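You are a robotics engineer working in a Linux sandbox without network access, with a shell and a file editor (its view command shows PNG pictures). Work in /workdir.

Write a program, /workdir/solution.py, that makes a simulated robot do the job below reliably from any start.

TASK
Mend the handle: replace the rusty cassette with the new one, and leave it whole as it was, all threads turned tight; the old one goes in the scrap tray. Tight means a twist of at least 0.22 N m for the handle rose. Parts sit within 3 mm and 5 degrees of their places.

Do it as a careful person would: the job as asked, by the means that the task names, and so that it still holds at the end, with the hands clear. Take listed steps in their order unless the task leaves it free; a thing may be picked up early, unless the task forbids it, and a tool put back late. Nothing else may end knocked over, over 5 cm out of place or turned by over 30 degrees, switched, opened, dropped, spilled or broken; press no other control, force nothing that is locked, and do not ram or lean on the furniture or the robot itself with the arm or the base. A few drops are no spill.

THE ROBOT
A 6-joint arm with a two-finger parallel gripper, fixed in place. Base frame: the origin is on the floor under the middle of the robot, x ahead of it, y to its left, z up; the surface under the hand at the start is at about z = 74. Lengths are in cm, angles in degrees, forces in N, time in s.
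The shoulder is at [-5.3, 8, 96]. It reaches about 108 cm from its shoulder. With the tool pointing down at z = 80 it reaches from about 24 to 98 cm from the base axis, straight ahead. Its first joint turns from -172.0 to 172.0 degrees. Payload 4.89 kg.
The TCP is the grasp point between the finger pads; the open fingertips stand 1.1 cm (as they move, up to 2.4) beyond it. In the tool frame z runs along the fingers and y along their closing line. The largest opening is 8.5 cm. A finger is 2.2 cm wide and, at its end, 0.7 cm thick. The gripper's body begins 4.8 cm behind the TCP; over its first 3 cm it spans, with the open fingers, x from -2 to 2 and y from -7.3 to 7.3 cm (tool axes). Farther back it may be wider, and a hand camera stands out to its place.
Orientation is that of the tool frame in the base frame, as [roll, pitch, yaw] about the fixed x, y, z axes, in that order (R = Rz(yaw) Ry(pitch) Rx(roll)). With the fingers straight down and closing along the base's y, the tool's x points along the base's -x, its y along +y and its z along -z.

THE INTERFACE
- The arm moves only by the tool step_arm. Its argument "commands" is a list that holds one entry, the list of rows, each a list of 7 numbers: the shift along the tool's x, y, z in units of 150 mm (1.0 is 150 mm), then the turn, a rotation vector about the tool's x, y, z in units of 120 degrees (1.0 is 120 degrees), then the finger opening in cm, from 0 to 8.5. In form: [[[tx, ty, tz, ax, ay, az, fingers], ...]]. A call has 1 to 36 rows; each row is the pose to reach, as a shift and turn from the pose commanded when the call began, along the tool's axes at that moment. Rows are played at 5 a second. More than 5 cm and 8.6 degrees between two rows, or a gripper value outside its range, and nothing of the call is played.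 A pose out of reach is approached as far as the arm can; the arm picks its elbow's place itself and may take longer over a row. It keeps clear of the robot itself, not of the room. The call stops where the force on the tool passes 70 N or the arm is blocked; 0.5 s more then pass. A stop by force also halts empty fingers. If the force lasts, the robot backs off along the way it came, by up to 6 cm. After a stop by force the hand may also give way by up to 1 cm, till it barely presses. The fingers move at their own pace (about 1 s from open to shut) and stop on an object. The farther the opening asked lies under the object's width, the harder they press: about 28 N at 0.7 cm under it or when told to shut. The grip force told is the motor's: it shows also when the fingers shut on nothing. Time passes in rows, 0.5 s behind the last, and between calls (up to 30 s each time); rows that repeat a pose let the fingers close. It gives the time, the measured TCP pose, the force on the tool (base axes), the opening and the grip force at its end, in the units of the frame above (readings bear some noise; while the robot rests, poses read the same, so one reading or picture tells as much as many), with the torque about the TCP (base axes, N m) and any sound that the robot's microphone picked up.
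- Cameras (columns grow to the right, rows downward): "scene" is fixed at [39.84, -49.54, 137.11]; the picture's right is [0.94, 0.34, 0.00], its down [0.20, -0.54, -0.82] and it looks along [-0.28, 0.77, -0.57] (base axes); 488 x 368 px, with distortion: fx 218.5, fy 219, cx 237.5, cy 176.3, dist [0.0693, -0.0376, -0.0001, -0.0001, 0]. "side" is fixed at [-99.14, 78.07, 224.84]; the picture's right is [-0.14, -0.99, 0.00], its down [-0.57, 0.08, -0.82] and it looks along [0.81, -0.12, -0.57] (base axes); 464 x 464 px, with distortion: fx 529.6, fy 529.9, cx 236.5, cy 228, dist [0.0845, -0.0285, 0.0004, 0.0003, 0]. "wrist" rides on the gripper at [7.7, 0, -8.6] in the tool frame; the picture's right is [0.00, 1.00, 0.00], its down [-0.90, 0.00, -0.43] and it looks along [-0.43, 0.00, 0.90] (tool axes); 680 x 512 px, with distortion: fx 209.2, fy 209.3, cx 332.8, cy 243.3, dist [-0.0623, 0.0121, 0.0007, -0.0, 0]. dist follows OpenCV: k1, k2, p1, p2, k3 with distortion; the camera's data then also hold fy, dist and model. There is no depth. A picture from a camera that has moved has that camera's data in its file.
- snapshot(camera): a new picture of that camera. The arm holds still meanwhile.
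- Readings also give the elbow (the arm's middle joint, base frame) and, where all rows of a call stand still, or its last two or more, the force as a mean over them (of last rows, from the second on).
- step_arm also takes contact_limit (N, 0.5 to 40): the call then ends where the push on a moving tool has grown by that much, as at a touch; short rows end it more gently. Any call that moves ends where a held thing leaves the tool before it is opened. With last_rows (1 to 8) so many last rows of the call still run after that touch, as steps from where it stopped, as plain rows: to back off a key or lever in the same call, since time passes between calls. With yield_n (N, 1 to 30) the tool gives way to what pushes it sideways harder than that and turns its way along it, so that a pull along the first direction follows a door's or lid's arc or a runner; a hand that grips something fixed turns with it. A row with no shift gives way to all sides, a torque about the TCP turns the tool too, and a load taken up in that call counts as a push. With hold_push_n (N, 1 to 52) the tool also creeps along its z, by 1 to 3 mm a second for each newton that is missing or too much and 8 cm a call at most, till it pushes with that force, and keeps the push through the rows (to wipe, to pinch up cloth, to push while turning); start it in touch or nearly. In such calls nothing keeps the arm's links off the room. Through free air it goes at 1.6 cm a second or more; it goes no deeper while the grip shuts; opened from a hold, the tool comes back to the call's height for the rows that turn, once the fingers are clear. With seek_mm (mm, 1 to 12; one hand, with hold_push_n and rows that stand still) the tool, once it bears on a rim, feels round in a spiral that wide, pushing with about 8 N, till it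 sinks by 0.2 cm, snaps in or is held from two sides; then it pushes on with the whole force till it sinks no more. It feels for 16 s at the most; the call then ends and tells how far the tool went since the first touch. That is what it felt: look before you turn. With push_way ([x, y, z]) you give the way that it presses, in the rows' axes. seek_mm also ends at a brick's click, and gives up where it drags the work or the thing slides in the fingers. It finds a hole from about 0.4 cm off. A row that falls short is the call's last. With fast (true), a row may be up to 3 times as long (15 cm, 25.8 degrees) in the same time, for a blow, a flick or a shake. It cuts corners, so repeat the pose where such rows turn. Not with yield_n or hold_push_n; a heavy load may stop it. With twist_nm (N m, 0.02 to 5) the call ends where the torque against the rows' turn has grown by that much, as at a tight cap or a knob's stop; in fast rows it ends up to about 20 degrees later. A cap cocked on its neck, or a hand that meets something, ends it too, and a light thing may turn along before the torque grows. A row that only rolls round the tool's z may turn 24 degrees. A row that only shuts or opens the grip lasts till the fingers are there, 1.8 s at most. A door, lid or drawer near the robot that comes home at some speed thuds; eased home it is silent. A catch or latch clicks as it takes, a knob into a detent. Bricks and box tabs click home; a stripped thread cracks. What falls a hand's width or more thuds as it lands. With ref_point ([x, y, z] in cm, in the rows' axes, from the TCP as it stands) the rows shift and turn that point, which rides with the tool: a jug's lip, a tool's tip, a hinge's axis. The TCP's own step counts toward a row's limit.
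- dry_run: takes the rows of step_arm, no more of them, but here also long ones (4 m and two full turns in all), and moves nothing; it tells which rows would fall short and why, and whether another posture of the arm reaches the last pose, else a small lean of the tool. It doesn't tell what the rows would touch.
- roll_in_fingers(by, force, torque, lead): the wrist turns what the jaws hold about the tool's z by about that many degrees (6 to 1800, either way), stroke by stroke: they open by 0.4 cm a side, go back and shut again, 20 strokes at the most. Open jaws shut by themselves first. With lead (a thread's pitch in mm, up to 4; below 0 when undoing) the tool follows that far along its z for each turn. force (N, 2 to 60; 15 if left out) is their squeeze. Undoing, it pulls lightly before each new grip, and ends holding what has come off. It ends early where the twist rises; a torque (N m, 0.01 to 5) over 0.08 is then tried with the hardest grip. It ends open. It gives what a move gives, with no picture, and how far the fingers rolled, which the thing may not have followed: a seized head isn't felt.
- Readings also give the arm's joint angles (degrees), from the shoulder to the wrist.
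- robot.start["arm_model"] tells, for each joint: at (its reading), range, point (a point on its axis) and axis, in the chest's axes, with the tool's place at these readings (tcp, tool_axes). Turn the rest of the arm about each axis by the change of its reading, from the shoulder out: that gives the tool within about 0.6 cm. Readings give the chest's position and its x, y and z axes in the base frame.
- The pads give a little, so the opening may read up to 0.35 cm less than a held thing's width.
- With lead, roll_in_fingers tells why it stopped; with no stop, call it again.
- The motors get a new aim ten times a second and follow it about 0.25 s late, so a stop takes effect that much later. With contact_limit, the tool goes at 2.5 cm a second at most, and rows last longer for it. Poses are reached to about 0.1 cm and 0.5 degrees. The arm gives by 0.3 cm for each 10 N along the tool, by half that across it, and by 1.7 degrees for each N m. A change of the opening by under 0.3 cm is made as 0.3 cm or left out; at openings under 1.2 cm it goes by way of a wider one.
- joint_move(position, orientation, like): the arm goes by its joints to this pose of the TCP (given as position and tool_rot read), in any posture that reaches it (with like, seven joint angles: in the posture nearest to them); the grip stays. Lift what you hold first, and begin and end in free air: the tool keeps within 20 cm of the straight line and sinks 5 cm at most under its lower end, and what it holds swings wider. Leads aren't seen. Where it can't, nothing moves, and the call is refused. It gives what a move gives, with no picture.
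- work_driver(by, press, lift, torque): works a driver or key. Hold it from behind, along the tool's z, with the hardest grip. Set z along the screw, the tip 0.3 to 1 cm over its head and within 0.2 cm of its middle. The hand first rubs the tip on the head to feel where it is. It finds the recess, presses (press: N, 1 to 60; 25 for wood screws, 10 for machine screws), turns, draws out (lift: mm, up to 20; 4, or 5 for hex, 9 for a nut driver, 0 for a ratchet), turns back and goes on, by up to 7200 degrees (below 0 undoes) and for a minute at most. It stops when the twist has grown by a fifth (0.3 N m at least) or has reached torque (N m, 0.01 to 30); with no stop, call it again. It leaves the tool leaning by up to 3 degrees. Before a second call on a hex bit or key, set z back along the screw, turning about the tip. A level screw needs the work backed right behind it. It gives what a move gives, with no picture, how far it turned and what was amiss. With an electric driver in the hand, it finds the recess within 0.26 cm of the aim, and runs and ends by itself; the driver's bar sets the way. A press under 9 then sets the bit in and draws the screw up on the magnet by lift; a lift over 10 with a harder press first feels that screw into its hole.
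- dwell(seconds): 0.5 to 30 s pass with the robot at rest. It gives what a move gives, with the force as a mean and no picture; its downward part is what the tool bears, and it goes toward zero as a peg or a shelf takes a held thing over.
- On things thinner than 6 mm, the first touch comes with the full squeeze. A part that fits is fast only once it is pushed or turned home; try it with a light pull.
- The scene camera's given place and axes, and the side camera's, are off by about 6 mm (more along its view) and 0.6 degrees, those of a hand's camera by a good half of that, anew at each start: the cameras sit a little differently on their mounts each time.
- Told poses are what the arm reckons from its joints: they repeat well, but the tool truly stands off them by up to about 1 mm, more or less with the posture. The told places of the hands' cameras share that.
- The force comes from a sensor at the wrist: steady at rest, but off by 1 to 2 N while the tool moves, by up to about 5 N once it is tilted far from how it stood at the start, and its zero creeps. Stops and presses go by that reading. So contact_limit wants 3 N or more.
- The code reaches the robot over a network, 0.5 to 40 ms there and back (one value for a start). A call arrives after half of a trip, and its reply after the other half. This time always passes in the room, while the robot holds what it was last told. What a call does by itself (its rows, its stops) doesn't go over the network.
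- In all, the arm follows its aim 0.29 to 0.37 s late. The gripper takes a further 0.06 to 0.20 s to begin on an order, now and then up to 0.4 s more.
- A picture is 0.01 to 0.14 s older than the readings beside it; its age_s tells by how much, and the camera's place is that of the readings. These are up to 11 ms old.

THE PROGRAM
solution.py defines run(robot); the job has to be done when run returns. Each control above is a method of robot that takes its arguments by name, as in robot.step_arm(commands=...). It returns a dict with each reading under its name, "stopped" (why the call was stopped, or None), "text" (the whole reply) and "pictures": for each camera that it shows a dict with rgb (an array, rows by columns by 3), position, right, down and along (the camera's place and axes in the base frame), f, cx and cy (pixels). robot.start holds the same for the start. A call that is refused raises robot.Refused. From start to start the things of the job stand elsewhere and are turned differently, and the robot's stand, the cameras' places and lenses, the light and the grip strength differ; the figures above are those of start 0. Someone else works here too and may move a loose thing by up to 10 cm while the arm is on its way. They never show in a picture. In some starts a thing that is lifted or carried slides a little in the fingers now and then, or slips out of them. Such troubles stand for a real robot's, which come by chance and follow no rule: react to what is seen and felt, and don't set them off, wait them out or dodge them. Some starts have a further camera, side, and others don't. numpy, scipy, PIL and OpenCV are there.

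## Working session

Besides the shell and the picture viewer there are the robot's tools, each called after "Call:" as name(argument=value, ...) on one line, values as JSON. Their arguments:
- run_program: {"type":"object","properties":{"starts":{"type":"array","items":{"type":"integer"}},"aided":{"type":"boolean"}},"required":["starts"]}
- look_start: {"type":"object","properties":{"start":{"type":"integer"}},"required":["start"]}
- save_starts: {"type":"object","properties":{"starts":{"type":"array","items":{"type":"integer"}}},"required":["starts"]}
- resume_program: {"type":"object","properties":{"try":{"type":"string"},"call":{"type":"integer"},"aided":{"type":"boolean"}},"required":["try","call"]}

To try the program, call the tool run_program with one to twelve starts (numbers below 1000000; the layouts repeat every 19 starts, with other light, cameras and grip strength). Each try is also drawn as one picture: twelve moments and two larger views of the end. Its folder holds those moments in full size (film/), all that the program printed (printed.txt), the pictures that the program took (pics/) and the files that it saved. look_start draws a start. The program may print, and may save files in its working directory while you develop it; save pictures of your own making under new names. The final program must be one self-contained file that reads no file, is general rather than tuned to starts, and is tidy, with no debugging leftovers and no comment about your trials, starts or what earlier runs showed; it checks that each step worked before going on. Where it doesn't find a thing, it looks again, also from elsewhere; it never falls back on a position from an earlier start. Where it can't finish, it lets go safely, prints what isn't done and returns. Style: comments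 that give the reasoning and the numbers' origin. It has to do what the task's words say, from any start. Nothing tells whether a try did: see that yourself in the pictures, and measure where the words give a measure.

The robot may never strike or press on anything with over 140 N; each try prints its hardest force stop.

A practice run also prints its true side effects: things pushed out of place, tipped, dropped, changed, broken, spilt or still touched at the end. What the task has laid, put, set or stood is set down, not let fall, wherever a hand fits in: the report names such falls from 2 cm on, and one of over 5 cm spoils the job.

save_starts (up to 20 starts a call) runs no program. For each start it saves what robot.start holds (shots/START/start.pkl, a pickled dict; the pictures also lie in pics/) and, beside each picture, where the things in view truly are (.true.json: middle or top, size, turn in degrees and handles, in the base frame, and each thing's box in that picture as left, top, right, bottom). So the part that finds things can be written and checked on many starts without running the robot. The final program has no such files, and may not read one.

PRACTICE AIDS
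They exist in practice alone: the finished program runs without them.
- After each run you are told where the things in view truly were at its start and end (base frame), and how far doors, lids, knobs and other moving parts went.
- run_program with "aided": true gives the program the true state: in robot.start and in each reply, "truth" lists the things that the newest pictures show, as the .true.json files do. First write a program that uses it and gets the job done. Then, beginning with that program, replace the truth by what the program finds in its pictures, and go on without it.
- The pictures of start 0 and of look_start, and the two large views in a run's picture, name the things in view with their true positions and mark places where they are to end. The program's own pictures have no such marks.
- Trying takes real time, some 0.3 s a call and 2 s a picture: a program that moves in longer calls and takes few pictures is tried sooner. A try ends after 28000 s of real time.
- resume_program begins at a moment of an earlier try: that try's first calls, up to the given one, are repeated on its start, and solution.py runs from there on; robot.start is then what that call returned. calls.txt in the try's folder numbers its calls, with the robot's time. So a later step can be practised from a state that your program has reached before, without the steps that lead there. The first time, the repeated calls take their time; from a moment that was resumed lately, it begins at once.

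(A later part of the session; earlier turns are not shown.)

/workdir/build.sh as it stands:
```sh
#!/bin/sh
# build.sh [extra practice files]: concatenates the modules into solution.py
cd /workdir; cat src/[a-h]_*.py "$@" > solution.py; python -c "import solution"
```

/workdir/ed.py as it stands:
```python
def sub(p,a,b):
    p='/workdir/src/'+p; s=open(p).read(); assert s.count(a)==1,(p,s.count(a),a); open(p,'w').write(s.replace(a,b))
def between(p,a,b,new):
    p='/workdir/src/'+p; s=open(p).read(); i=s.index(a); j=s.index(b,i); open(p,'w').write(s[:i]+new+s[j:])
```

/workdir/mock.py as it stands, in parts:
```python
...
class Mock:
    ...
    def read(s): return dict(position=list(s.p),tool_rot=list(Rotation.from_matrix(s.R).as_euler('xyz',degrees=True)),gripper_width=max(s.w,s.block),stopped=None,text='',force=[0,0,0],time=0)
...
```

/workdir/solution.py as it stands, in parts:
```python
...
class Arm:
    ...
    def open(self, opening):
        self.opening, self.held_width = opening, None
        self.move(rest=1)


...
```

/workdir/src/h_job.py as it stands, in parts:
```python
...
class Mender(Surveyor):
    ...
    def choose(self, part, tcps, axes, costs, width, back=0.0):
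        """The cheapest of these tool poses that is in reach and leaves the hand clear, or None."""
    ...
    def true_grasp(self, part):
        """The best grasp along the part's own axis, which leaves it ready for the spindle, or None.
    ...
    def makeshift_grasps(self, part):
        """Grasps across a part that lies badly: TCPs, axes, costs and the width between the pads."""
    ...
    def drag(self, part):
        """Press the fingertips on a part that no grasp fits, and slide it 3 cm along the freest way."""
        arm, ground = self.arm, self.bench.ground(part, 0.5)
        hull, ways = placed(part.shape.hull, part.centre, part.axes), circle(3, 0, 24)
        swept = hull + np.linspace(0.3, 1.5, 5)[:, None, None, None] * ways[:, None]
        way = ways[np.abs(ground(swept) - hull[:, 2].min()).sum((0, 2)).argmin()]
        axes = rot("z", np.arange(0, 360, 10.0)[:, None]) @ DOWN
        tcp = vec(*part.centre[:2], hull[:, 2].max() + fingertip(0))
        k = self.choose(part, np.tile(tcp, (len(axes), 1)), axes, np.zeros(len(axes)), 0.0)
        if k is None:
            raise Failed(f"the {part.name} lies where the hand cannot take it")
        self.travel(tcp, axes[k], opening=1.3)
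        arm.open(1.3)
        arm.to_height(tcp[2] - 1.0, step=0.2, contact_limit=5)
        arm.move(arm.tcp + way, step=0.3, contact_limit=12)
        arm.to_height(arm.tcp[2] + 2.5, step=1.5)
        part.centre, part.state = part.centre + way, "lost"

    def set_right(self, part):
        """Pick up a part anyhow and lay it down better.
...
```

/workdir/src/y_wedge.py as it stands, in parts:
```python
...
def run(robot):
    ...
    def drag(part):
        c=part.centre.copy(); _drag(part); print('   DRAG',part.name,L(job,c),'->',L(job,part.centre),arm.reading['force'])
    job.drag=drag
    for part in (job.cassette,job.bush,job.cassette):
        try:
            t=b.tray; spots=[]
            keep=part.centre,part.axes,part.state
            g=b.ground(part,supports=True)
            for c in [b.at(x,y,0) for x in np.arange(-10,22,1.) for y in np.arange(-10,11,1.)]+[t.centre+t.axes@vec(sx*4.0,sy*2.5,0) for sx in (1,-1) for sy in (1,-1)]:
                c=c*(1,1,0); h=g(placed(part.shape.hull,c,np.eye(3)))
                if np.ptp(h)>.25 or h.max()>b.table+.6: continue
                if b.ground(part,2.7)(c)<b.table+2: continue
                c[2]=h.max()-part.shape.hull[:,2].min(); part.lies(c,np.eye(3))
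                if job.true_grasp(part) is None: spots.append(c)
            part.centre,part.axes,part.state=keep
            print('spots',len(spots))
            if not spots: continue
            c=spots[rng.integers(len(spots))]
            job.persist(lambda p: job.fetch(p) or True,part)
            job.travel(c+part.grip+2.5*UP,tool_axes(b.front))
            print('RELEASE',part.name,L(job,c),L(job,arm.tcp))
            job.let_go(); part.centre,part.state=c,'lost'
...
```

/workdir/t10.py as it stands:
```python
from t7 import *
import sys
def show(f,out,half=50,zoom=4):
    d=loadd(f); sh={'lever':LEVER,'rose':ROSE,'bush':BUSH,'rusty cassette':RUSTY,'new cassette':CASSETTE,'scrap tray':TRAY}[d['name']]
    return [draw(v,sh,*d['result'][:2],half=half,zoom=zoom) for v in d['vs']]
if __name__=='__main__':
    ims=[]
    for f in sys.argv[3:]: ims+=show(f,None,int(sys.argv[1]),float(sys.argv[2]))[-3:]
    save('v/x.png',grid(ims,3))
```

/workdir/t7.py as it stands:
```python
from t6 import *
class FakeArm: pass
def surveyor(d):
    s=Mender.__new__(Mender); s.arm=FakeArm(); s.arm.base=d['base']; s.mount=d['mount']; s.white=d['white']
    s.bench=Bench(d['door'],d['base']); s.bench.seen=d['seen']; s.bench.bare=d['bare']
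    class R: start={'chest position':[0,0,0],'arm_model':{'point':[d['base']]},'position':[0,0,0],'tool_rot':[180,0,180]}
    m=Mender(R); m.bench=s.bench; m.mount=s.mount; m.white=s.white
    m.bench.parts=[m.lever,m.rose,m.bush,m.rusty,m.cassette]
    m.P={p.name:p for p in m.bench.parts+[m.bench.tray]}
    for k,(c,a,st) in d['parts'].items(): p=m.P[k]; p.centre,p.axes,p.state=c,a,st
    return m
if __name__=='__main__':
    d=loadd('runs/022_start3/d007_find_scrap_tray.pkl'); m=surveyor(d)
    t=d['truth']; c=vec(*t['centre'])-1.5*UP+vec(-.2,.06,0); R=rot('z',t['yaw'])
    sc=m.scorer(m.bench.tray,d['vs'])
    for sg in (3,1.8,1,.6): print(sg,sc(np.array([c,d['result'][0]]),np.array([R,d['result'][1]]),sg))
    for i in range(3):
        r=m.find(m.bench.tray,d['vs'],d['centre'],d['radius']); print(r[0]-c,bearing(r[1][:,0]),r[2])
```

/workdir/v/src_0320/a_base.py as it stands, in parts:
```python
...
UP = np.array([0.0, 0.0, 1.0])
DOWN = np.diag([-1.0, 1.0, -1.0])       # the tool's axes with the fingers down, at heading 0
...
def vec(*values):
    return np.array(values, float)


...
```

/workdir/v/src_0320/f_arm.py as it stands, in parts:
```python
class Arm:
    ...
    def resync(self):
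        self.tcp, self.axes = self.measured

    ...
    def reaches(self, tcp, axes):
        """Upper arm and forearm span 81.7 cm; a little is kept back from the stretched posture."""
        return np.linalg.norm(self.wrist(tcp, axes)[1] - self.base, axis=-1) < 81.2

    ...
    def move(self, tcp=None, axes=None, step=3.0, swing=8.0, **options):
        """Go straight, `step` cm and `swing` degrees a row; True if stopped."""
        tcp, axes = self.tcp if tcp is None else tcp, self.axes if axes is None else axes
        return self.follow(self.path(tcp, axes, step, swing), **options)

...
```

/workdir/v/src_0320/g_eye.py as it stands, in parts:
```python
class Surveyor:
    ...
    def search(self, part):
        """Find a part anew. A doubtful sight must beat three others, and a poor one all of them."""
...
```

Call:
run_program(starts=[8,0,4,7], aided=true)

```text
start 8: the program ran to its end; ended at 575 s after 293 calls; force stops 0; side effects: none; picture: runs/030_start8/film.png
truly, at the start (base frame, cm): cassette middle [39.4, 55.2, 74.4], turned -124.0 degrees; nylon bush middle [26.9, 79.2, 80.2], turned -45.0 degrees; handle rose middle [26.9, 79.2, 79.3], turned -45.0 degrees; door lever middle [31.0, 75.1, 83.0], turned -45.0 degrees; lev scrap top [48.4, 70.5, 74.4], turned 59.0 degrees
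truly, at the end (base frame, cm): cassette middle [17.3, 64.3, 74.4], turned -101.0 degrees; nylon bush middle [8.3, 73.8, 74.6], turned -20.0 degrees; handle rose middle [31.1, 74.8, 79.2], turned -21.0 degrees; door lever middle [33.2, 69.5, 78.1], turned 44.0 degrees; rusty cassette middle [26.9, 79.2, 79.2], turned -45.0 degrees; lev scrap top [48.3, 70.5, 74.4], turned 59.0 degrees; scrap tray middle [48.3, 70.5, 75.5], turned 59.0 degrees; lever rest middle [13.8, 105.0, 76.1], turned -45.0 degrees
  [32s #7] touch +0.21 [-0.2, 0.0, 0.1]
  [33s #7] door [26.8  79.16 78.4 ] 314.6 mount [ 0.06 -0.1   0.61 -0.6   0.16  0.03] [-0.1  -0.04 -0.  ]
  [33s #7] find scrap tray r 38 [21.29  8.91 -4.4 ] tilt 0 score 0.68 err [-0.05 -0.38 -0.  ] tilt 0/0 7s
  [33s #7] find new cassette r 38 [25.77 -8.07 -4.11] tilt 1 score 0.51 err [-0.14 -0.21 -0.11] tilt 1/0 8s
spots 17
   yaw err -1.5
RELEASE new cassette [21.    5.   -3.61] [20.98  4.99  2.2 ]
  [232s #17] find new cassette r 18 [20.94  5.12 -3.44] tilt 5 score 0.74 err [ 0.   -0.08  0.16] tilt 5/0 4s
   yaw err -2.2
  [246s #18] took new cassette [-15.  10.   0.] held [ 0.68 -0.    2.16] tcp [21.2   6.18 -1.52] [-0.3, 1.3, 2.9] 3.75
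   [248s] DROPPED play:626 follow:643 move:648 to_height:651 travel:712 lay:1121 set_right:1199 | stopped in row 8: the held thing left the tool; the commanded pose is now the measured one [0.0, 0.1, 0.1] 2.52 [46.14, 68.37, 80.17]
The new cassette is not in the hand; looking for it.
  [260s #21] find new cassette r 18 [20.44  5.05 -3.44] tilt 3 score 0.74 err [-0.08 -0.14  0.16] tilt 3/0 4s
   DRAG new cassette [20.45  5.05 -3.61] -> [22.26  7.45 -3.61] [-0.2, 0.2, 0.3]
  [286s #24] find new cassette r 18 [20.93  5.76 -3.43] tilt 4 score 0.72 err [-0.08 -0.07  0.17] tilt 4/0 4s
   yaw err -3.2
  [300s #25] took new cassette [-25.  10.  -0.] held [-0.03 -0.    2.18] tcp [21.04  6.11 -1.47] [0.4, 0.1, 0.4] 3.81
  [332s #28] find new cassette r 18 [  3.9  -17.35  -3.9 ] tilt 7 score 0.63 err [-0.01 -0.15  0.1 ] tilt 7/0 4s
   yaw err -2.4
RECOVERED new cassette
spots 16
RELEASE bush [ 8.  -8.  -3.8] [ 8.01 -8.    5.84]
  [393s #34] find bush r 18 [ 7.19 -8.02 -3.88] tilt 1 score 0.50 err [ 0.02 -0.11 -0.08] tilt 1/0 4s
  [408s #34] took bush [-25. -20.   0.] held [-0.24 -0.    2.49] tcp [ 6.71 -9.01 -1.5 ] [-0.9, -0.2, 1.7] 1.79
  [436s #37] find bush r 18 [ -9.31 -16.96  -3.8 ] tilt 0 score 0.63 err [-0.07 -0.1  -0.  ] tilt 0/0 4s
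RECOVERED bush
spots 17
   yaw err -2.8
RELEASE new cassette [21.    5.   -3.61] [21.01  4.99  2.21]
  [504s #43] find new cassette r 18 [20.99  5.01 -3.46] tilt 6 score 0.73 err [-0.02 -0.11  0.14] tilt 6/0 4s
   yaw err -4.0
  [519s #44] took new cassette [-15.  10.   0.] held [ 0.77 -0.    2.21] tcp [21.28  6.13 -1.52] [0.0, 0.1, 1.5] 3.81
  [551s #47] find new cassette r 18 [  3.89 -17.32  -3.92] tilt 6 score 0.65 err [-0.02 -0.12  0.08] tilt 6/0 4s
   yaw err 0.9
RECOVERED new cassette

start 0: the program ran to its end; ended at 478 s after 235 calls; force stops 0; side effects: none; picture: runs/030_start0/film.png
truly, at the start (base frame, cm): cassette middle [13.9, 72.6, 74.4], turned -123.0 degrees; nylon bush middle [19.8, 86.3, 80.2], turned -45.0 degrees; handle rose middle [19.8, 86.3, 79.3], turned -45.0 degrees; door lever middle [23.9, 82.2, 83.0], turned -45.0 degrees; lev scrap top [25.7, 64.6, 74.4], turned -136.0 degrees; scrap tray middle [25.7, 64.6, 75.5], turned -136.0 degrees
truly, at the end (base frame, cm): cassette middle [9.5, 71.9, 74.4], turned -160.0 degrees; nylon bush middle [-3.1, 74.4, 74.6], turned -43.0 degrees; handle rose middle [24.1, 82.0, 79.2], turned -6.0 degrees; door lever middle [26.3, 76.6, 78.1], turned 45.0 degrees; rusty cassette middle [19.8, 86.3, 79.2], turned -45.0 degrees; lev scrap top [25.7, 64.6, 74.4], turned -135.0 degrees; scrap tray middle [25.7, 64.6, 75.5], turned -135.0 degrees; lever rest middle [6.7, 112.1, 76.1], turned -45.0 degrees
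  [32s #7] touch +0.14 [-0.3, -0.5, -0.4]
  [34s #7] door [19.76 86.35 78.43] 314.7 mount [ 0.46  0.22 -0.81  0.22 -0.02  0.51] [-0.04  0.05  0.03]
  [34s #7] find scrap tray r 38 [ 19.34 -10.98  -4.4 ] tilt 0 score 0.78 err [-0.3   0.1   0.03] tilt 0/0 7s
  [34s #7] find new cassette r 38 [  5.47 -13.87  -3.94] tilt 4 score 0.57 err [-0.18 -0.03  0.09] tilt 4/0 7s
spots 30
   yaw err -3.0
RELEASE new cassette [-8.  7. -4.] [-4.1   1.92  3.61]
  [244s #17] find new cassette r 18 [-4.23  2.    0.34] tilt 1 score 0.61 err [-0.04  0.05 -0.03] tilt 1/0 4s
  [258s #21] find new cassette r 4 [-4.23  1.98  0.32] tilt 1 score 0.60 err [-0.04  0.03 -0.05] tilt 1/0 5s
   yaw err 0.3
RECOVERED new cassette
spots 27
RELEASE bush [-8.   3.  -3.8] [-5.85  0.36  3.99]
  [335s #27] find bush r 18 [-5.92  0.38  0.65] tilt 3 score 0.70 err [-0.04 -0.01  0.08] tilt 3/0 4s
RECOVERED bush
spots 30
   yaw err 0.5
RELEASE new cassette [21.   -7.   -3.61] [20.99 -6.99  2.21]
  [416s #33] find new cassette r 18 [20.76 -6.93 -3.43] tilt 5 score 0.68 err [-0.06 -0.03  0.2 ] tilt 5/0 4s
   DRAG new cassette [20.78 -6.93 -3.61] -> [18.41 -8.77 -3.61] [0.3, -0.9, 0.4]
  [443s #36] find new cassette r 18 [20.26 -7.36 -3.43] tilt 8 score 0.68 err [-0.07  0.04  0.2 ] tilt 8/0 4s
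   yaw err 1.0
RECOVERED new cassette

start 4: the program ran to its end; ended at 511 s after 268 calls; force stops 0; side effects: none; picture: runs/030_start4/film.png
truly, at the start (base frame, cm): cassette middle [33.8, 70.7, 74.4], turned 173.0 degrees; handle rose middle [16.3, 75.7, 79.3], turned -45.0 degrees; door lever middle [20.3, 71.6, 83.0], turned -45.0 degrees; lev scrap top [30.5, 48.4, 74.4], turned 113.0 degrees
truly, at the end (base frame, cm): cassette middle [6.6, 60.8, 74.4], turned 20.0 degrees; nylon bush middle [-2.4, 70.3, 74.6], turned -141.0 degrees; handle rose middle [20.5, 71.5, 79.2], turned -7.0 degrees; door lever middle [22.7, 66.0, 78.1], turned 45.0 degrees; rusty cassette middle [16.3, 75.7, 79.2], turned -45.0 degrees; lev scrap top [30.5, 48.4, 74.4], turned 113.0 degrees; scrap tray middle [30.5, 48.4, 75.5], turned 113.0 degrees; lever rest middle [3.2, 101.5, 76.1], turned -45.0 degrees
  [31s #7] touch +0.15 [-0.2, -0.2, -0.3]
  [32s #7] door [16.23 75.77 78.37] 314.7 mount [-0.31  0.04  0.26 -0.19  0.28  0.47] [-0.07  0.07 -0.03]
  [32s #7] find scrap tray r 38 [29.21 -9.33 -4.4 ] tilt 0 score 0.78 err [-0.28 -0.22 -0.03] tilt 0/0 7s
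  [32s #7] find new cassette r 38 [15.93  8.97 -4.09] tilt 1 score 0.53 err [-0.03  0.04 -0.12] tilt 1/0 8s
spots 12
   yaw err -1.3
RELEASE new cassette [-8.  4. -4.] [-7.99  3.99  3.6 ]
  [236s #17] find new cassette r 18 [-8.05  4.06 -3.92] tilt 5 score 0.71 err [-0.14  0.07  0.05] tilt 5/0 4s
   yaw err 2.1
  [277s #21] find new cassette r 18 [  3.83 -17.47  -3.93] tilt 5 score 0.67 err [-0.1  -0.02  0.04] tilt 5/0 4s
   yaw err -1.2
RECOVERED new cassette
spots 10
RELEASE bush [-8.   3.  -3.8] [-8.    3.02  3.89]
  [336s #27] find bush r 18 [-8.11  3.13 -3.9 ] tilt 1 score 0.53 err [-0.12  0.06 -0.13] tilt 1/0 4s
  [348s #27] took bush [75. 10. -0.] held [-0.12 -0.    2.41] tcp [-8.44  3.19 -1.36] [-0.1, 0.2, 2.4] 1.79
  [376s #30] find bush r 18 [ -9.31 -17.11  -3.86] tilt 3 score 0.66 err [-0.09 -0.02 -0.09] tilt 3/0 4s
RECOVERED bush
spots 12
   yaw err 0.1
RELEASE new cassette [-8.  4. -4.] [-8.    4.    3.62]
  [443s #36] find new cassette r 18 [-8.08  4.12 -3.91] tilt 6 score 0.73 err [-0.09  0.06  0.06] tilt 6/0 4s
   yaw err 0.6
  [488s #40] find new cassette r 18 [  3.79 -17.52  -3.94] tilt 7 score 0.64 err [-0.14  0.07  0.03] tilt 7/0 4s
   yaw err 0.1
RECOVERED new cassette

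start 7: the program ran to its end; ended at 593 s after 309 calls; force stops 0; side effects: none; picture: runs/030_start7/film.png
truly, at the start (base frame, cm): cassette middle [39.0, 68.0, 74.4], turned 34.0 degrees; nylon bush middle [19.8, 72.1, 80.2], turned -45.0 degrees; handle rose middle [19.8, 72.1, 79.3], turned -45.0 degrees; door lever middle [23.9, 68.0, 83.0], turned -45.0 degrees; lev scrap top [33.2, 49.4, 74.4], turned -115.0 degrees; scrap tray middle [33.2, 49.4, 75.5], turned -115.0 degrees
truly, at the end (base frame, cm): cassette middle [10.1, 57.2, 74.4], turned -38.0 degrees; nylon bush middle [1.2, 66.8, 74.6], turned -122.0 degrees; handle rose middle [24.1, 68.1, 79.2], turned -4.0 degrees; door lever middle [26.3, 62.6, 78.1], turned 45.0 degrees; rusty cassette middle [19.8, 72.1, 79.2], turned -45.0 degrees; lev scrap top [33.5, 49.5, 74.4], turned -115.0 degrees; scrap tray middle [33.5, 49.5, 75.5], turned -115.0 degrees; lever rest middle [6.7, 97.9, 76.1], turned -45.0 degrees
  [35s #7] touch +0.13 [0.1, 0.1, -0.6]
  [36s #7] door [19.79 72.22 78.3 ] 314.7 mount [-0.04 -0.18  0.77 -0.35 -0.24  0.22] [-0.01  0.12 -0.1 ]
  [36s #7] find scrap tray r 38 [25.43 -6.85 -4.4 ] tilt 0 score 0.72 err [-0.22 -0.34 -0.1 ] tilt 0/0 7s
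  [36s #7] find new cassette r 38 [16.56 10.66 -4.06] tilt 2 score 0.51 err [ 0.06 -0.03 -0.16] tilt 2/0 7s
spots 12
   yaw err -0.6
RELEASE new cassette [29.14 -9.77 -3.61] [29.13 -9.75  2.2 ]
  [241s #17] find new cassette r 18 [28.94 -9.72 -3.33] tilt 9 score 0.53 err [-0.12  0.03  0.17] tilt 9/0 4s
   DRAG new cassette [28.94 -9.71 -3.61] -> [27.1  -7.34 -3.61] [-0.1, 0.2, -0.3]
  [269s #20] find new cassette r 18 [28.8  -9.58 -3.44] tilt 4 score 0.60 err [-0.05 -0.04  0.06] tilt 4/0 4s
   DRAG new cassette [28.8  -9.57 -3.61] -> [27.63 -6.8  -3.61] [0.2, -0.1, -0.2]
  [296s #23] find new cassette r 18 [28.54 -8.93 -3.33] tilt 3 score 0.60 err [-0.1  -0.03  0.17] tilt 3/0 4s
   yaw err -1.5
  [309s #24] took new cassette [75. 10. -0.] held [0.74 0.   2.14] tcp [27.45 -8.64 -1.53] [0.4, 0.6, 2.6] 3.82
  [339s #27] find new cassette r 18 [  3.77 -17.53  -3.94] tilt 3 score 0.62 err [-0.09  0.06 -0.04] tilt 3/0 4s
   yaw err -0.9
RECOVERED new cassette
spots 11
RELEASE bush [-8.   3.  -3.8] [-8.01  3.    4.  ]
  [398s #33] find bush r 18 [-8.21  2.95 -3.82] tilt 4 score 0.55 err [-0.08 -0.04 -0.12] tilt 4/0 4s
  [442s #36] find bush r 18 [ -9.37 -17.12  -3.85] tilt 3 score 0.61 err [-0.07 -0.02 -0.15] tilt 3/0 4s
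RECOVERED bush
spots 12
   yaw err -2.7
RELEASE new cassette [ 7. -8. -4.] [ 7.01 -8.    3.59]
  [502s #42] find new cassette r 18 [ 6.96 -8.4  -3.85] tilt 2 score 0.64 err [-0.1  -0.02  0.05] tilt 2/0 4s
   yaw err -0.2
  [517s #43] took new cassette [-15. -10.  -0.] held [-0.35  0.    2.19] tcp [ 6.79 -9.13 -1.89] [0.5, 0.4, 0.5] 3.74
  [541s #46] find new cassette r 18 [  3.77 -17.35  -3.89] tilt 3 score 0.62 err [-0.09 -0.04  0.01] tilt 3/0 4s
   yaw err -2.2
   [557s] DROPPED play:626 follow:643 move:648 to_height:651 lay:1125 lay_level:1135 again:1431 | stopped in row 1: the held thing left the tool; the commanded pose is now the measured one [0.1, 0.1, -0.2] 2.52 [10.19, 57.2, 77.17]
The new cassette is not in the hand; looking for it.
  [570s #50] find new cassette r 18 [  3.89 -17.38  -3.84] tilt 3 score 0.63 err [-0.04 -0.    0.06] tilt 3/0 3s
   yaw err -1.1
RECOVERED new cassette
```

```bash
cd /workdir && python - <<'EOF'
from ed import *
sub('h_job.py','''        arm.move(arm.tcp + way, step=0.3, contact_limit=12)
''','''        arm.move(arm.tcp + way, step=0.3, hold_push_n=7)
        arm.resync()
''')
sub('y_wedge.py',"if job.true_grasp(part) is None: spots.append(c)","if job.true_grasp(part) is None and job.choose(part,*job.makeshift_grasps(part),2.) is None and arm.reaches(c+9*UP,DOWN): spots.append(c)")
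sub('y_wedge.py',"np.arange(-10,22,1.) for y in np.arange(-10,11,1.)","np.arange(14,22,1.) for y in np.arange(-10,11,1.)")
sub('y_wedge.py',"vec(sx*4.0,sy*2.5,0)","vec(sx*4.15,sy*2.65,0)")
EOF
./build.sh src/y_wedge.py src/z_debug.py
```

```text
(no output)
```

Call:
run_program(starts=[8,0,7], aided=true)

```text
start 8: the program ran to its end; ended at 555 s after 263 calls; force stops 0; side effects: none; picture: runs/031_start8/film.png
truly, at the start (base frame, cm): cassette middle [39.4, 55.2, 74.4], turned -124.0 degrees; nylon bush middle [26.9, 79.2, 80.2], turned -45.0 degrees; handle rose middle [26.9, 79.2, 79.3], turned -45.0 degrees; door lever middle [31.0, 75.1, 83.0], turned -45.0 degrees; lev scrap top [48.4, 70.5, 74.4], turned 59.0 degrees
truly, at the end (base frame, cm): cassette middle [17.2, 64.3, 74.4], turned 27.0 degrees; nylon bush middle [8.2, 73.8, 74.6], turned -23.0 degrees; handle rose middle [31.1, 74.6, 79.2], turned 0.0 degrees; door lever middle [33.2, 69.5, 78.1], turned 45.0 degrees; rusty cassette middle [26.9, 79.2, 79.2], turned -45.0 degrees; lev scrap top [48.5, 70.4, 74.4], turned 58.0 degrees; scrap tray middle [48.5, 70.4, 75.5], turned 58.0 degrees; lever rest middle [13.8, 105.0, 76.1], turned -45.0 degrees
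  [31s #7] touch +0.21 [-0.2, 0.2, -0.4]
  [32s #7] door [26.77 79.16 78.4 ] 314.8 mount [ 0.06 -0.12  0.6  -0.64  0.23 -0.22] [-0.13 -0.04 -0.  ]
  [32s #7] find scrap tray r 38 [21.26  8.96 -4.4 ] tilt 0 score 0.68 err [-0.13 -0.26 -0.  ] tilt 0/0 7s
  [32s #7] find new cassette r 38 [25.75 -8.07 -4.07] tilt 1 score 0.51 err [-0.14 -0.13 -0.07] tilt 1/0 7s
spots 4
   yaw err -1.2
RELEASE new cassette [14.  9. -4.] [13.99  9.    2.74]
  [236s #17] find new cassette r 18 [13.89  9.03 -3.83] tilt 6 score 0.71 err [-0.07 -0.1   0.17] tilt 6/0 3s
   DRAG new cassette [13.9   9.05 -4.  ] -> [12.07 11.42 -4.  ] [-0.8, 0.0, 0.6]
  [261s #20] find new cassette r 18 [12.13 11.41 -3.84] tilt 4 score 0.73 err [-0.06 -0.06  0.16] tilt 4/0 3s
   yaw err 0.8
RECOVERED new cassette
spots 6
RELEASE bush [24.84  5.58 -3.41] [24.83  5.6   2.63]
  [343s #26] find bush r 18 [24.48  5.68 -3.38] tilt 2 score 0.67 err [-0.1  -0.09  0.02] tilt 2/0 3s
   [358s] DROPPED play:626 follow:643 move:648 to_height:651 travel:712 lay:1121 set_right:1200 | stopped in row 7: the held thing left the tool; the commanded pose is now the measured one [-0.5, 0.6, 0.5] 0.45 [47.93, 66.6, 80.73]
The bush is not in the hand; looking for it.
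  [370s #29] find bush r 18 [22.39  5.53 -3.4 ] tilt 3 score 0.67 err [-0.07 -0.1  -0.  ] tilt 3/0 4s
RECOVERED bush
spots 4
   yaw err 3.2
RELEASE new cassette [14.  9. -4.] [14.01  9.    2.7 ]
  [458s #35] find new cassette r 18 [14.16  9.07 -3.87] tilt 1 score 0.73 err [-0.02 -0.13  0.13] tilt 1/0 4s
   DRAG new cassette [14.16  9.07 -3.87] -> [11.18  9.46 -3.87] [-0.4, 0.8, -0.2]
  [488s #38] find new cassette r 18 [13.45  9.61 -3.91] tilt 5 score 0.71 err [-0.02 -0.17  0.09] tilt 5/0 3s
   DRAG new cassette [13.44  9.6  -4.  ] -> [12.29 12.37 -4.  ] [-0.4, -0.4, -0.5]
  [516s #41] find new cassette r 18 [12.34 12.34 -3.86] tilt 6 score 0.72 err [-0.13 -0.12  0.14] tilt 6/0 3s
   yaw err 0.6
RECOVERED new cassette

start 0: the program ran to its end; ended at 528 s after 248 calls; force stops 0; side effects: none; picture: runs/031_start0/film.png
truly, at the start (base frame, cm): cassette middle [13.9, 72.6, 74.4], turned -123.0 degrees; nylon bush middle [19.8, 86.3, 80.2], turned -45.0 degrees; handle rose middle [19.8, 86.3, 79.3], turned -45.0 degrees; door lever middle [23.9, 82.2, 83.0], turned -45.0 degrees; lev scrap top [25.7, 64.6, 74.4], turned -136.0 degrees; scrap tray middle [25.7, 64.6, 75.5], turned -136.0 degrees
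truly, at the end (base frame, cm): cassette middle [9.6, 71.9, 74.4], turned -159.0 degrees; nylon bush middle [-3.1, 74.3, 74.6], turned -110.0 degrees; handle rose middle [24.0, 82.1, 79.2], turned -6.0 degrees; door lever middle [26.1, 76.7, 78.1], turned 45.0 degrees; rusty cassette middle [19.8, 86.3, 79.2], turned -45.0 degrees; lev scrap top [25.8, 64.7, 74.4], turned -135.0 degrees; scrap tray middle [25.8, 64.7, 75.5], turned -135.0 degrees; lever rest middle [6.7, 112.1, 76.1], turned -45.0 degrees
  [32s #7] touch +0.15 [0.1, -0.8, -0.7]
  [34s #7] door [19.76 86.35 78.43] 314.8 mount [ 0.45  0.21 -0.83  0.19  0.03  0.46] [-0.04  0.05  0.03]
  [34s #7] find scrap tray r 38 [ 19.35 -10.99  -4.4 ] tilt 0 score 0.77 err [-0.28  0.11  0.03] tilt 0/0 7s
  [34s #7] find new cassette r 38 [  5.48 -13.87  -3.92] tilt 4 score 0.57 err [-0.16 -0.03  0.11] tilt 4/0 8s
spots 10
   yaw err 0.1
RELEASE new cassette [16. -2. -4.] [16.01 -1.99  3.79]
  [245s #17] find new cassette r 18 [16.24 -1.96 -3.79] tilt 2 score 0.66 err [-0.1  -0.04  0.24] tilt 2/0 3s
   DRAG new cassette [16.24 -1.93 -4.  ] -> [18.06  0.46 -4.  ] [-0.3, -0.6, -0.3]
  [273s #20] find new cassette r 18 [17.96  0.48 -3.81] tilt 5 score 0.67 err [-0.06 -0.01  0.22] tilt 5/0 3s
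   yaw err -0.4
RECOVERED new cassette
spots 3
RELEASE bush [16.  -2.  -3.8] [16.01 -2.01  5.03]
  [352s #26] find bush r 18 [16.13 -2.03 -3.7 ] tilt 4 score 0.50 err [-0.13 -0.03  0.13] tilt 4/0 3s
   DRAG bush [16.15 -2.03 -3.8 ] -> [17.97  0.36 -3.8 ] [0.2, -1.3, 0.1]
  [380s #29] find bush r 18 [17.79  0.14 -3.79] tilt 3 score 0.49 err [-0.02  0.01  0.04] tilt 3/0 4s
RECOVERED bush
spots 10
   yaw err 0.5
RELEASE new cassette [ 21.96 -15.16  -3.61] [ 21.96 -15.16   2.2 ]
  [469s #35] find new cassette r 18 [ 21.83 -15.11  -3.38] tilt 9 score 0.60 err [-0.07  0.09  0.25] tilt 9/0 4s
   DRAG new cassette [ 21.83 -15.11  -3.38] -> [ 20.67 -12.34  -3.38] [0.2, -0.5, -0.2]
  [496s #38] find new cassette r 18 [ 20.7  -12.44  -3.44] tilt 5 score 0.60 err [-0.06 -0.07  0.19] tilt 5/0 4s
   yaw err -1.4
RECOVERED new cassette

start 7: the program ran to its end; ended at 532 s after 279 calls; force stops 0; side effects: none; picture: runs/031_start7/film.png
truly, at the start (base frame, cm): cassette middle [39.0, 68.0, 74.4], turned 34.0 degrees; nylon bush middle [19.8, 72.1, 80.2], turned -45.0 degrees; handle rose middle [19.8, 72.1, 79.3], turned -45.0 degrees; door lever middle [23.9, 68.0, 83.0], turned -45.0 degrees; lev scrap top [33.2, 49.4, 74.4], turned -115.0 degrees; scrap tray middle [33.2, 49.4, 75.5], turned -115.0 degrees
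truly, at the end (base frame, cm): cassette middle [11.1, 57.2, 74.4], turned 54.0 degrees; nylon bush middle [35.0, 51.5, 75.0], turned -36.0 degrees; handle rose middle [24.1, 68.1, 79.2], turned -9.0 degrees; door lever middle [26.4, 62.5, 78.1], turned 45.0 degrees; rusty cassette middle [19.8, 72.1, 79.2], turned -45.0 degrees; lev scrap top [30.9, 49.0, 74.4], turned -117.0 degrees; scrap tray middle [30.9, 49.0, 75.5], turned -117.0 degrees; lever rest middle [6.7, 97.9, 76.1], turned -45.0 degrees
s [-0.4, 0.1, 1.3] 3.1 [33.88, 51.09, 79.29]
The bush is not in the hand; looking for it.
  [385s #32] find bush r 18 [25.   -5.01 -3.26] tilt 4 score 0.64 err [-0.07 -0.01  0.05] tilt 4/0 4s
   [395s] DROPPED take:1085 fetch:1213 again:1432 | stopped in row 3: the force on the tool changed by as much as was asked; the commanded pose now lies [-0.4, -0.1, 0.0] 3.13 [34.0, 51.08, 79.09]
The bush is not in the hand; looking for it.
  [407s #35] find bush r 18 [25.51 -4.71 -3.31] tilt 3 score 0.68 err [-0.13  0.    0.  ] tilt 3/0 3s
   [414s] DROPPED take:1085 fetch:1213 again:1432 | stopped in row 2: the force on the tool changed by as much as was asked; the commanded pose now lies [0.1, -0.2, 1.0] 3.1 [34.52, 50.92, 79.27]
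The bush is not in the hand; looking for it.
  [426s #38] find bush r 18 [25.49 -4.71 -3.38] tilt 4 score 0.65 err [-0.15  0.01 -0.07] tilt 4/0 4s
   [438s] DROPPED take:1085 fetch:1213 again:1432 | stopped in row 3: the force on the tool changed by as much as was asked; the commanded pose now lies [-0.1, -1.1, 1.9] 3.1 [34.54, 50.94, 79.24]
The bush is not in the hand; looking for it.
  [450s #41] find bush r 18 [25.31 -4.03 -3.31] tilt 2 score 0.67 err [-0.11  0.05 -0.  ] tilt 2/0 3s
   [457s] DROPPED take:1085 fetch:1213 again:1432 | stopped in row 4: the force on the tool changed by as much as was asked; the commanded pose now lies [-0.1, 0.0, 1.2] 3.13 [34.83, 51.54, 79.27]
The bush is not in the hand; looking for it.
  [469s #44] find bush r 18 [25.33 -4.03 -3.35] tilt 4 score 0.68 err [-0.09  0.05 -0.04] tilt 4/0 4s
   [481s] DROPPED take:1085 fetch:1213 again:1432 | stopped in row 4: the force on the tool changed by as much as was asked; the commanded pose now lies [0.0, -0.8, 1.7] 3.1 [34.86, 51.5, 79.26]
The bush is not in the hand; looking for it.
  [492s #47] find bush r 18 [25.34 -3.99 -3.36] tilt 5 score 0.65 err [-0.09 -0.05 -0.05] tilt 5/0 4s
   [500s] DROPPED take:1085 fetch:1213 again:1432 | stopped in row 4: the force on the tool changed by as much as was asked; the commanded pose now lies [0.6, 0.3, 0.8] 3.1 [34.95, 51.58, 79.27]
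The bush is not in the hand; looking for it.
FAILED bush Failed('the bush could not be handled')
spots 3
   yaw err -1.7
   [526s] DROPPED play:626 follow:643 travel:717 run:1428 <module>:74 _run_code:88 _run_module_as_main:203 | stopped in row 6: the held thing left the tool; the commanded pose is now the measured one [0.2, -0.1, -0.1] 2.52 [12.78, 56.78, 77.51]
FAILED new cassette Dropped()
```

```bash
cd /workdir && head -40 runs/031_start7/printed.txt | cut -c1-220; python t10.py 110 1.6 runs/031_start7/d032_find_bush.pkl runs/031_start7/d044_find_bush.pkl
```

```text
  [36s #7] touch +0.21 [0.2, 0.0, 0.0]
  [37s #7] door [19.75 72.22 78.31] 315.2 mount [-0.04 -0.17  0.75 -0.37 -0.11 -0.22] [-0.05  0.12 -0.09]
  [37s #7] find scrap tray r 38 [25.43 -6.63 -4.4 ] tilt 0 score 0.72 err [-0.2   0.07 -0.09] tilt 0/0 7s
  [37s #7] find new cassette r 38 [16.5  10.64 -4.  ] tilt 2 score 0.52 err [-0.13  0.06 -0.09] tilt 2/0 7s
spots 3
   yaw err 0.3
RELEASE new cassette [26.5  -1.82 -3.61] [26.52 -1.83  2.21]
  [236s #17] find new cassette r 18 [26.32 -1.96 -3.37] tilt 3 score 0.55 err [-0.11  0.01  0.14] tilt 3/0 3s
   DRAG new cassette [26.32 -1.94 -3.61] -> [24.49 -4.32 -3.61] [0.3, 0.0, -0.2]
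  [261s #20] find new cassette r 18 [24.7  -4.13 -3.38] tilt 6 score 0.58 err [-0.09  0.02  0.13] tilt 6/0 3s
   yaw err -2.5
RECOVERED new cassette
spots 4
RELEASE bush [26.5  -1.82 -3.41] [26.5  -1.83  2.6 ]
  [341s #26] find bush r 18 [25.95 -1.85 -2.18] tilt 52 score 0.49 err [-0.12  0.04 -0.07] tilt 52/51 4s
   DRAG bush [25.95 -1.85 -2.18] -> [24.11 -4.22 -2.18] [0.0, 0.1, -0.7]
  [364s #29] find bush r 18 [24.96 -5.02 -3.31] tilt 4 score 0.67 err [-0.11 -0.03 -0.  ] tilt 4/0 3s
   [372s] DROPPED take:1085 fetch:1213 again:1432 | stopped in row 2: the force on the tool changed by as much as was asked; the commanded pose now lies [-0.4, 0.1, 1.3] 3.1 [33.88, 51.09, 79.29]
The bush is not in the hand; looking for it.
  [385s #32] find bush r 18 [25.   -5.01 -3.26] tilt 4 score 0.64 err [-0.07 -0.01  0.05] tilt 4/0 4s
   [395s] DROPPED take:1085 fetch:1213 again:1432 | stopped in row 3: the force on the tool changed by as much as was asked; the commanded pose now lies [-0.4, -0.1, 0.0] 3.13 [34.0, 51.08, 79.09]
The bush is not in the hand; looking for it.
  [407s #35] find bush r 18 [25.51 -4.71 -3.31] tilt 3 score 0.68 err [-0.13  0.    0.  ] tilt 3/0 3s
   [414s] DROPPED take:1085 fetch:1213 again:1432 | stopped in row 2: the force on the tool changed by as much as was asked; the commanded pose now lies [0.1, -0.2, 1.0] 3.1 [34.52, 50.92, 79.27]
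The bush is not in the hand; looking for it.
  [426s #38] find bush r 18 [25.49 -4.71 -3.38] tilt 4 score 0.65 err [-0.15  0.01 -0.07] tilt 4/0 4s
   [438s] DROPPED take:1085 fetch:1213 again:1432 | stopped in row 3: the force on the tool changed by as much as was asked; the commanded pose now lies [-0.1, -1.1, 1.9] 3.1 [34.54, 50.94, 79.24]
The bush is not in the hand; looking for it.
  [450s #41] find bush r 18 [25.31 -4.03 -3.31] tilt 2 score 0.67 err [-0.11  0.05 -0.  ] tilt 2/0 3s
   [457s] DROPPED take:1085 fetch:1213 again:1432 | stopped in row 4: the force on the tool changed by as much as was asked; the commanded pose now lies [-0.1, 0.0, 1.2] 3.13 [34.83, 51.54, 79.27]
The bush is not in the hand; looking for it.
  [469s #44] find bush r 18 [25.33 -4.03 -3.35] tilt 4 score 0.68 err [-0.09  0.05 -0.04] tilt 4/0 4s
   [481s] DROPPED take:1085 fetch:1213 again:1432 | stopped in row 4: the force on the tool changed by as much as was asked; the commanded pose now lies [0.0, -0.8, 1.7] 3.1 [34.86, 51.5, 79.26]
The bush is not in the hand; looking for it.
  [492s #47] find bush r 18 [25.34 -3.99 -3.36] tilt 5 score 0.65 err [-0.09 -0.05 -0.05] tilt 5/0 4s
   [500s] DROPPED take:1085 fetch:1213 again:1432 | stopped in row 4: the force on the tool changed by as much as was asked; the commanded pose now lies [0.6, 0.3, 0.8] 3.1 [34.95, 51.58, 79.27]
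The bush is not in the hand; looking for it.
FAILED bush Failed('the bush could not be handled')
spots 3
   yaw err -1.7
```

View /workdir/v/x.png

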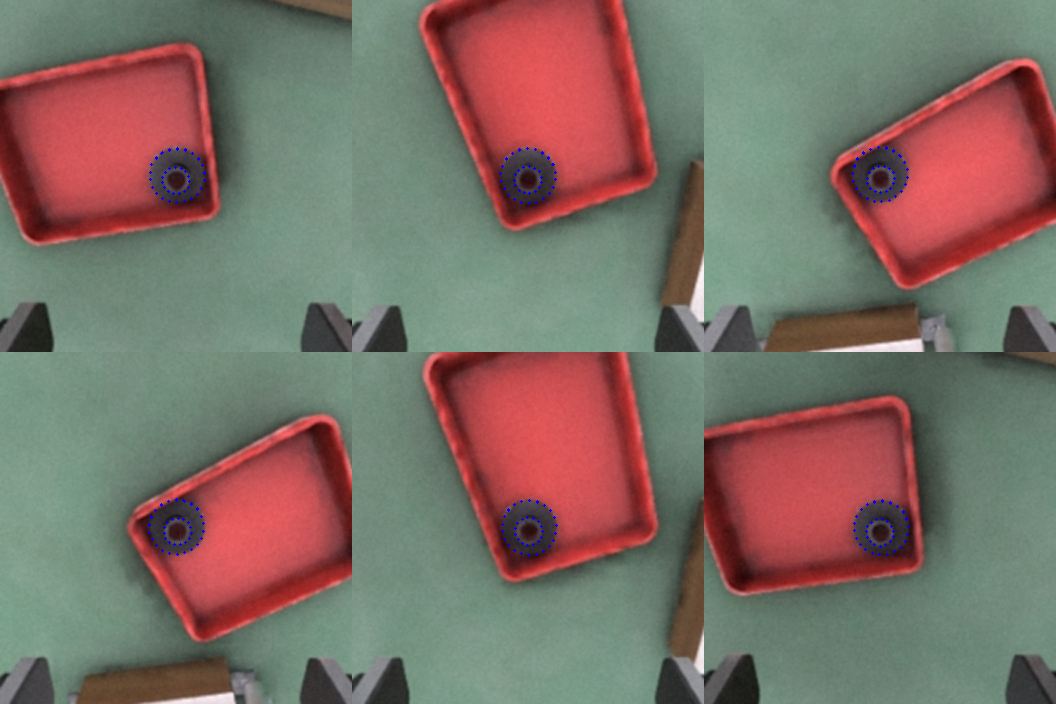

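```bash
cd /workdir && python - <<'EOF'
from ed import *
sub('h_job.py','''        part.centre, part.state = part.centre + way, "lost"
''','''        part.centre, part.state = part.centre + way, "lost"
        self.search(self.bench.tray)        # it may have been dragged along
''')
EOF
head -5 runs/029_start19/calls.txt | cut -c1-200; grep -il "passed 70\|force on the tool passed\|too much force" runs/*/calls.txt runs/*/printed.txt | head; grep -h "STOP" runs/02[2-9]*/printed.txt | cut -c1-200 | sed 's/.*STOP//' | cut -c1-90 | sort | uniq -c | sort -rn | head -20
```

```text
1 0.9 s step_arm
2 5.8 s step_arm
3 5.8 s snapshot
4 10.3 s step_arm
5 10.3 s snapshot
runs/025_start9/printed.txt
      2  stopped in row 2: the held thing left the tool; the commanded pose is now the measured on
      1  stopped in row 36: the force on the tool changed by as much as was asked; the commanded p
      1  stopped in row 31: the force on the tool changed by as much as was asked; the commanded p
      1  stopped in row 1: the force on the tool passed its limit at 70 N (the readings are from a
      1  stopped in row 14: the force on the tool changed by as much as was asked; the commanded p
```

```bash
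cd /workdir && grep -B6 -A6 "passed its limit" runs/025_start9/printed.txt | cut -c1-260; grep -n -B3 -A3 "DROPPED.*\(rose\)\?" runs/02[234]_*/printed.txt | grep -i "70 N\|limit" | cut -c1-300 | head
```

```text
  [35s #7] find scrap tray r 38 [37.61  3.42 -4.4 ] tilt 0 score 0.77 err [ 0.17  0.09 -0.  ] tilt 0/0 7s
  [35s #7] find new cassette r 38 [ 5.55 12.02 -4.09] tilt 2 score 0.59 err [ 0.05  0.09 -0.09] tilt 2/0 7s
  [199s #13] took bush [ -0. -40.  -0.] held [0.82 0.   2.33] tcp [-3.59 -4.45  2.92] [-0.6, 0.1, 0.2] 1.79
   [208s] STOP stopped in row 31: the force on the tool changed by as much as was asked; the commanded pose now lies on the row's line, as far along as the tool got {'contact_limit': 15} [0.3, 1.7, -5.1]
   [209s] DROPPED travel:687 toss:1333 run:1344 <module>:74 _run_code:88 _run_module_as_main:203 | stopped in row 1: the force on the tool changed by as much as was asked; the commanded pose now lies [3.8, 3.8, -7.5] 1.79 [2.05, 67.37, 79.82]
FAILED bush Dropped()
   [210s] STOP stopped in row 1: the force on the tool passed its limit at 70 N (the readings are from after the stop); the commanded pose is now the measured one {} [0.6, 0.0, -0.4]
   yaw err 3.8
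  [226s #15] took new cassette [105. -40.  -0.] held [ 0.73 -0.    1.99] tcp [ 6.39 12.02 -1.91] [-0.4, -1.0, 3.2] 3.76
  [241s] TOSS new cassette [ 2.9  -3.28  6.76]
  [255s #18] find new cassette r 18 [ 3.09 -3.19  0.45] tilt 177 score 0.68 err [0.04 0.01 0.05] tilt 177/180 4s
  [292s #21] find new cassette r 18 [  3.85 -17.42  -4.05] tilt 178 score 0.93 err [ 0.07 -0.   -0.05] tilt 178/180 3s
   [302s] DROPPED take:1024 set_right:1103 fetch:1120 <lambda>:1345 | stopped in row 5: the force on the tool changed by as much as was asked; the commanded pose now lies [-0.9, 0.5, -0.3] 5.13 [1.98, 59.17, 76.12]
```

```bash
cd /workdir && grep -B2 -A3 "The rose is not in the hand" runs/02[1234]_*/printed.txt | grep -v "TEST DROP" | cut -c1-330 | head -90
```

```text
runs/023_start16/printed.txt-Done: fit the new cassette
runs/023_start16/printed.txt-Done: put back the bush
runs/023_start16/printed.txt:The rose is not in the hand; looking for it.
runs/023_start16/printed.txt-  [331s #21] find rose r 14 [ 1.2  -0.1   2.63] tilt 47 score 0.62 err [ 0.07 -0.12 -0.12] tilt 47/48 4s
runs/023_start16/printed.txt-  [370s #24] find rose r 14 [  3.74 -18.11  -3.54] tilt 1 score 0.83 err [ 0.05 -0.17  0.01] tilt 1/0 4s
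runs/023_start16/printed.txt-Done: screw the rose tight
--
runs/024_start0/printed.txt-Done: take off the lever
runs/024_start0/printed.txt:The rose is not in the hand; looking for it.
runs/024_start0/printed.txt-  [252s #19] find rose r 12 [3.52 0.03 1.53] tilt 16 score 0.68 err [-0.07  0.03 -0.04] tilt 16/18 5s
runs/024_start0/printed.txt-  [269s #19] took rose [ 82. -16.  -1.] held [-0.05  0.    1.44] tcp [3.96 0.02 2.91] [-0.4, -1.1, 0.4] 5.17
runs/024_start0/printed.txt:The rose is not in the hand; looking for it.
runs/024_start0/printed.txt-  [287s #22] find rose r 12 [4.88 1.11 0.77] tilt 2 score 0.70 err [-0.05  0.03 -0.  ] tilt 2/0 5s
runs/024_start0/printed.txt-Done: unscrew the rose
runs/024_start0/printed.txt-Done: take off the bush
--
runs/024_start17/printed.txt-Done: take off the lever
runs/024_start17/printed.txt:The rose is not in the hand; looking for it.
runs/024_start17/printed.txt-  [174s #13] find rose r 12 [3.58 0.   1.49] tilt 13 score 0.69 err [-0.02  0.03 -0.14] tilt 13/18 5s
runs/024_start17/printed.txt-  [192s #13] took rose [ 84. -13.   1.] held [0.01 0.   1.48] tcp [ 3.91 -0.01  2.92] [-0.1, 0.2, -0.4] 5.25
runs/024_start17/printed.txt-Done: unscrew the rose
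--
runs/024_start17/printed.txt-Done: put back the bush
runs/024_start17/printed.txt:The rose is not in the hand; looking for it.
runs/024_start17/printed.txt-  [583s #49] find rose r 12 [5.89 0.44 0.85] tilt 1 score 0.72 err [-0.04  0.11  0.02] tilt 1/0 5s
runs/024_start17/printed.txt-Done: screw the rose tight
--
runs/024_start18/printed.txt-Done: put back the bush
runs/024_start18/printed.txt:The rose is not in the hand; looking for it.
runs/024_start18/printed.txt-  [584s #50] find rose r 12 [-0.01  0.07  1.21] tilt 2 score 0.69 err [ 0.12  0.13 -0.05] tilt 2/0 4s
runs/024_start18/printed.txt-Done: screw the rose tight
--
runs/024_start5/printed.txt-Done: take off the lever
runs/024_start5/printed.txt:The rose is not in the hand; looking for it.
runs/024_start5/printed.txt-  [171s #13] find rose r 12 [0.19 0.   1.73] tilt 17 score 0.67 err [-0.08 -0.06 -0.02] tilt 17/17 4s
runs/024_start5/printed.txt-  [182s #13] took rose [-79.  17.   1.] held [ 0.   -0.    1.66] tcp [0.67 0.14 3.35] [-0.8, 0.0, 0.7] 5.19
runs/024_start5/printed.txt:The rose is not in the hand; looking for it.
runs/024_start5/printed.txt-  [203s #16] find rose r 12 [ 5.19 -0.09  0.8 ] tilt 2 score 0.71 err [-0.11  0.05 -0.05] tilt 2/0 5s
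runs/024_start5/printed.txt-Done: unscrew the rose
--
runs/024_start5/printed.txt-Done: fit the new cassette
runs/024_start5/printed.txt-Done: put back the bush
runs/024_start5/printed.txt:The rose is not in the hand; looking for it.
runs/024_start5/printed.txt-  [587s #48] find rose r 12 [ 0.97 -0.08  2.83] tilt 48 score 0.59 err [-0.01 -0.   -0.12] tilt 48/49 5s
runs/024_start5/printed.txt-  [629s #51] find rose r 12 [  3.38 -17.87  -3.47] tilt 2 score 0.83 err [-0.1  -0.05  0.08] tilt 2/0 4s
runs/024_start5/printed.txt-Done: screw the rose tight
--
runs/024_start7/printed.txt-Done: take off the lever
runs/024_start7/printed.txt:The rose is not in the hand; looking for it.
runs/024_start7/printed.txt-  [238s #19] find rose r 12 [3.49 0.22 1.58] tilt 13 score 0.68 err [-0.07  0.08 -0.11] tilt 13/18 4s
runs/024_start7/printed.txt-  [249s #19] took rose [-82.  13.  -1.] held [-0.03  0.    1.41] tcp [3.77 0.19 2.98] [-0.1, -1.0, 0.6] 5.15
runs/024_start7/printed.txt:The rose is not in the hand; looking for it.
runs/024_start7/printed.txt-  [266s #22] find rose r 12 [ 3.24 -1.28  1.68] tilt 18 score 0.76 err [-0.11  0.07 -0.01] tilt 18/18 5s
runs/024_start7/printed.txt-  [278s #22] took rose [ 64. -18.  -1.] held [ 0.02 -0.    1.45] tcp [ 3.62 -1.48  3.07] [-0.3, -0.7, 0.5] 5.18
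runs/024_start7/printed.txt-Done: unscrew the rose
```

```bash
cd /workdir && ./build.sh && wc -l solution.py && awk 'length>120{print FILENAME": "FNR": "length}' src/[a-h]_*.py; python -m pyflakes solution.py 2>&1 | head; python - <<'EOF'
import ast,re,collections
s=open('/workdir/solution.py').read(); t=ast.parse(s)
names=[n.name for n in ast.walk(t) if isinstance(n,(ast.FunctionDef,ast.ClassDef))]+[x.id for n in t.body if isinstance(n,ast.Assign) for tg in n.targets for x in ast.walk(tg) if isinstance(x,ast.Name)]
for n in set(names):
    if len(re.findall(r'\b'+n+r'\b',s))<2: print('unused',n)
attrs=collections.Counter(n.attr for n in ast.walk(t) if isinstance(n,ast.Attribute) and isinstance(n.ctx,ast.Load))
for n in ast.walk(t):
    if isinstance(n,ast.Attribute) and isinstance(n.ctx,ast.Store) and not attrs[n.attr]: print('unused attr',n.attr)
EOF
grep -n "78\.4\|103" solution.py
```

```text
1403 solution.py
src/c_door.py: 18: 121
src/e_bench.py: 72: 126
python3.13: No module named pyflakes
unused run
155:    points = level_grid(centre, half, step, 78.4)
745:        high = max(arm.tcp[2], 103.0)       # over the leaflet's top
771:                return vec(x, y, 78.4, yaw), views[-1]
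```

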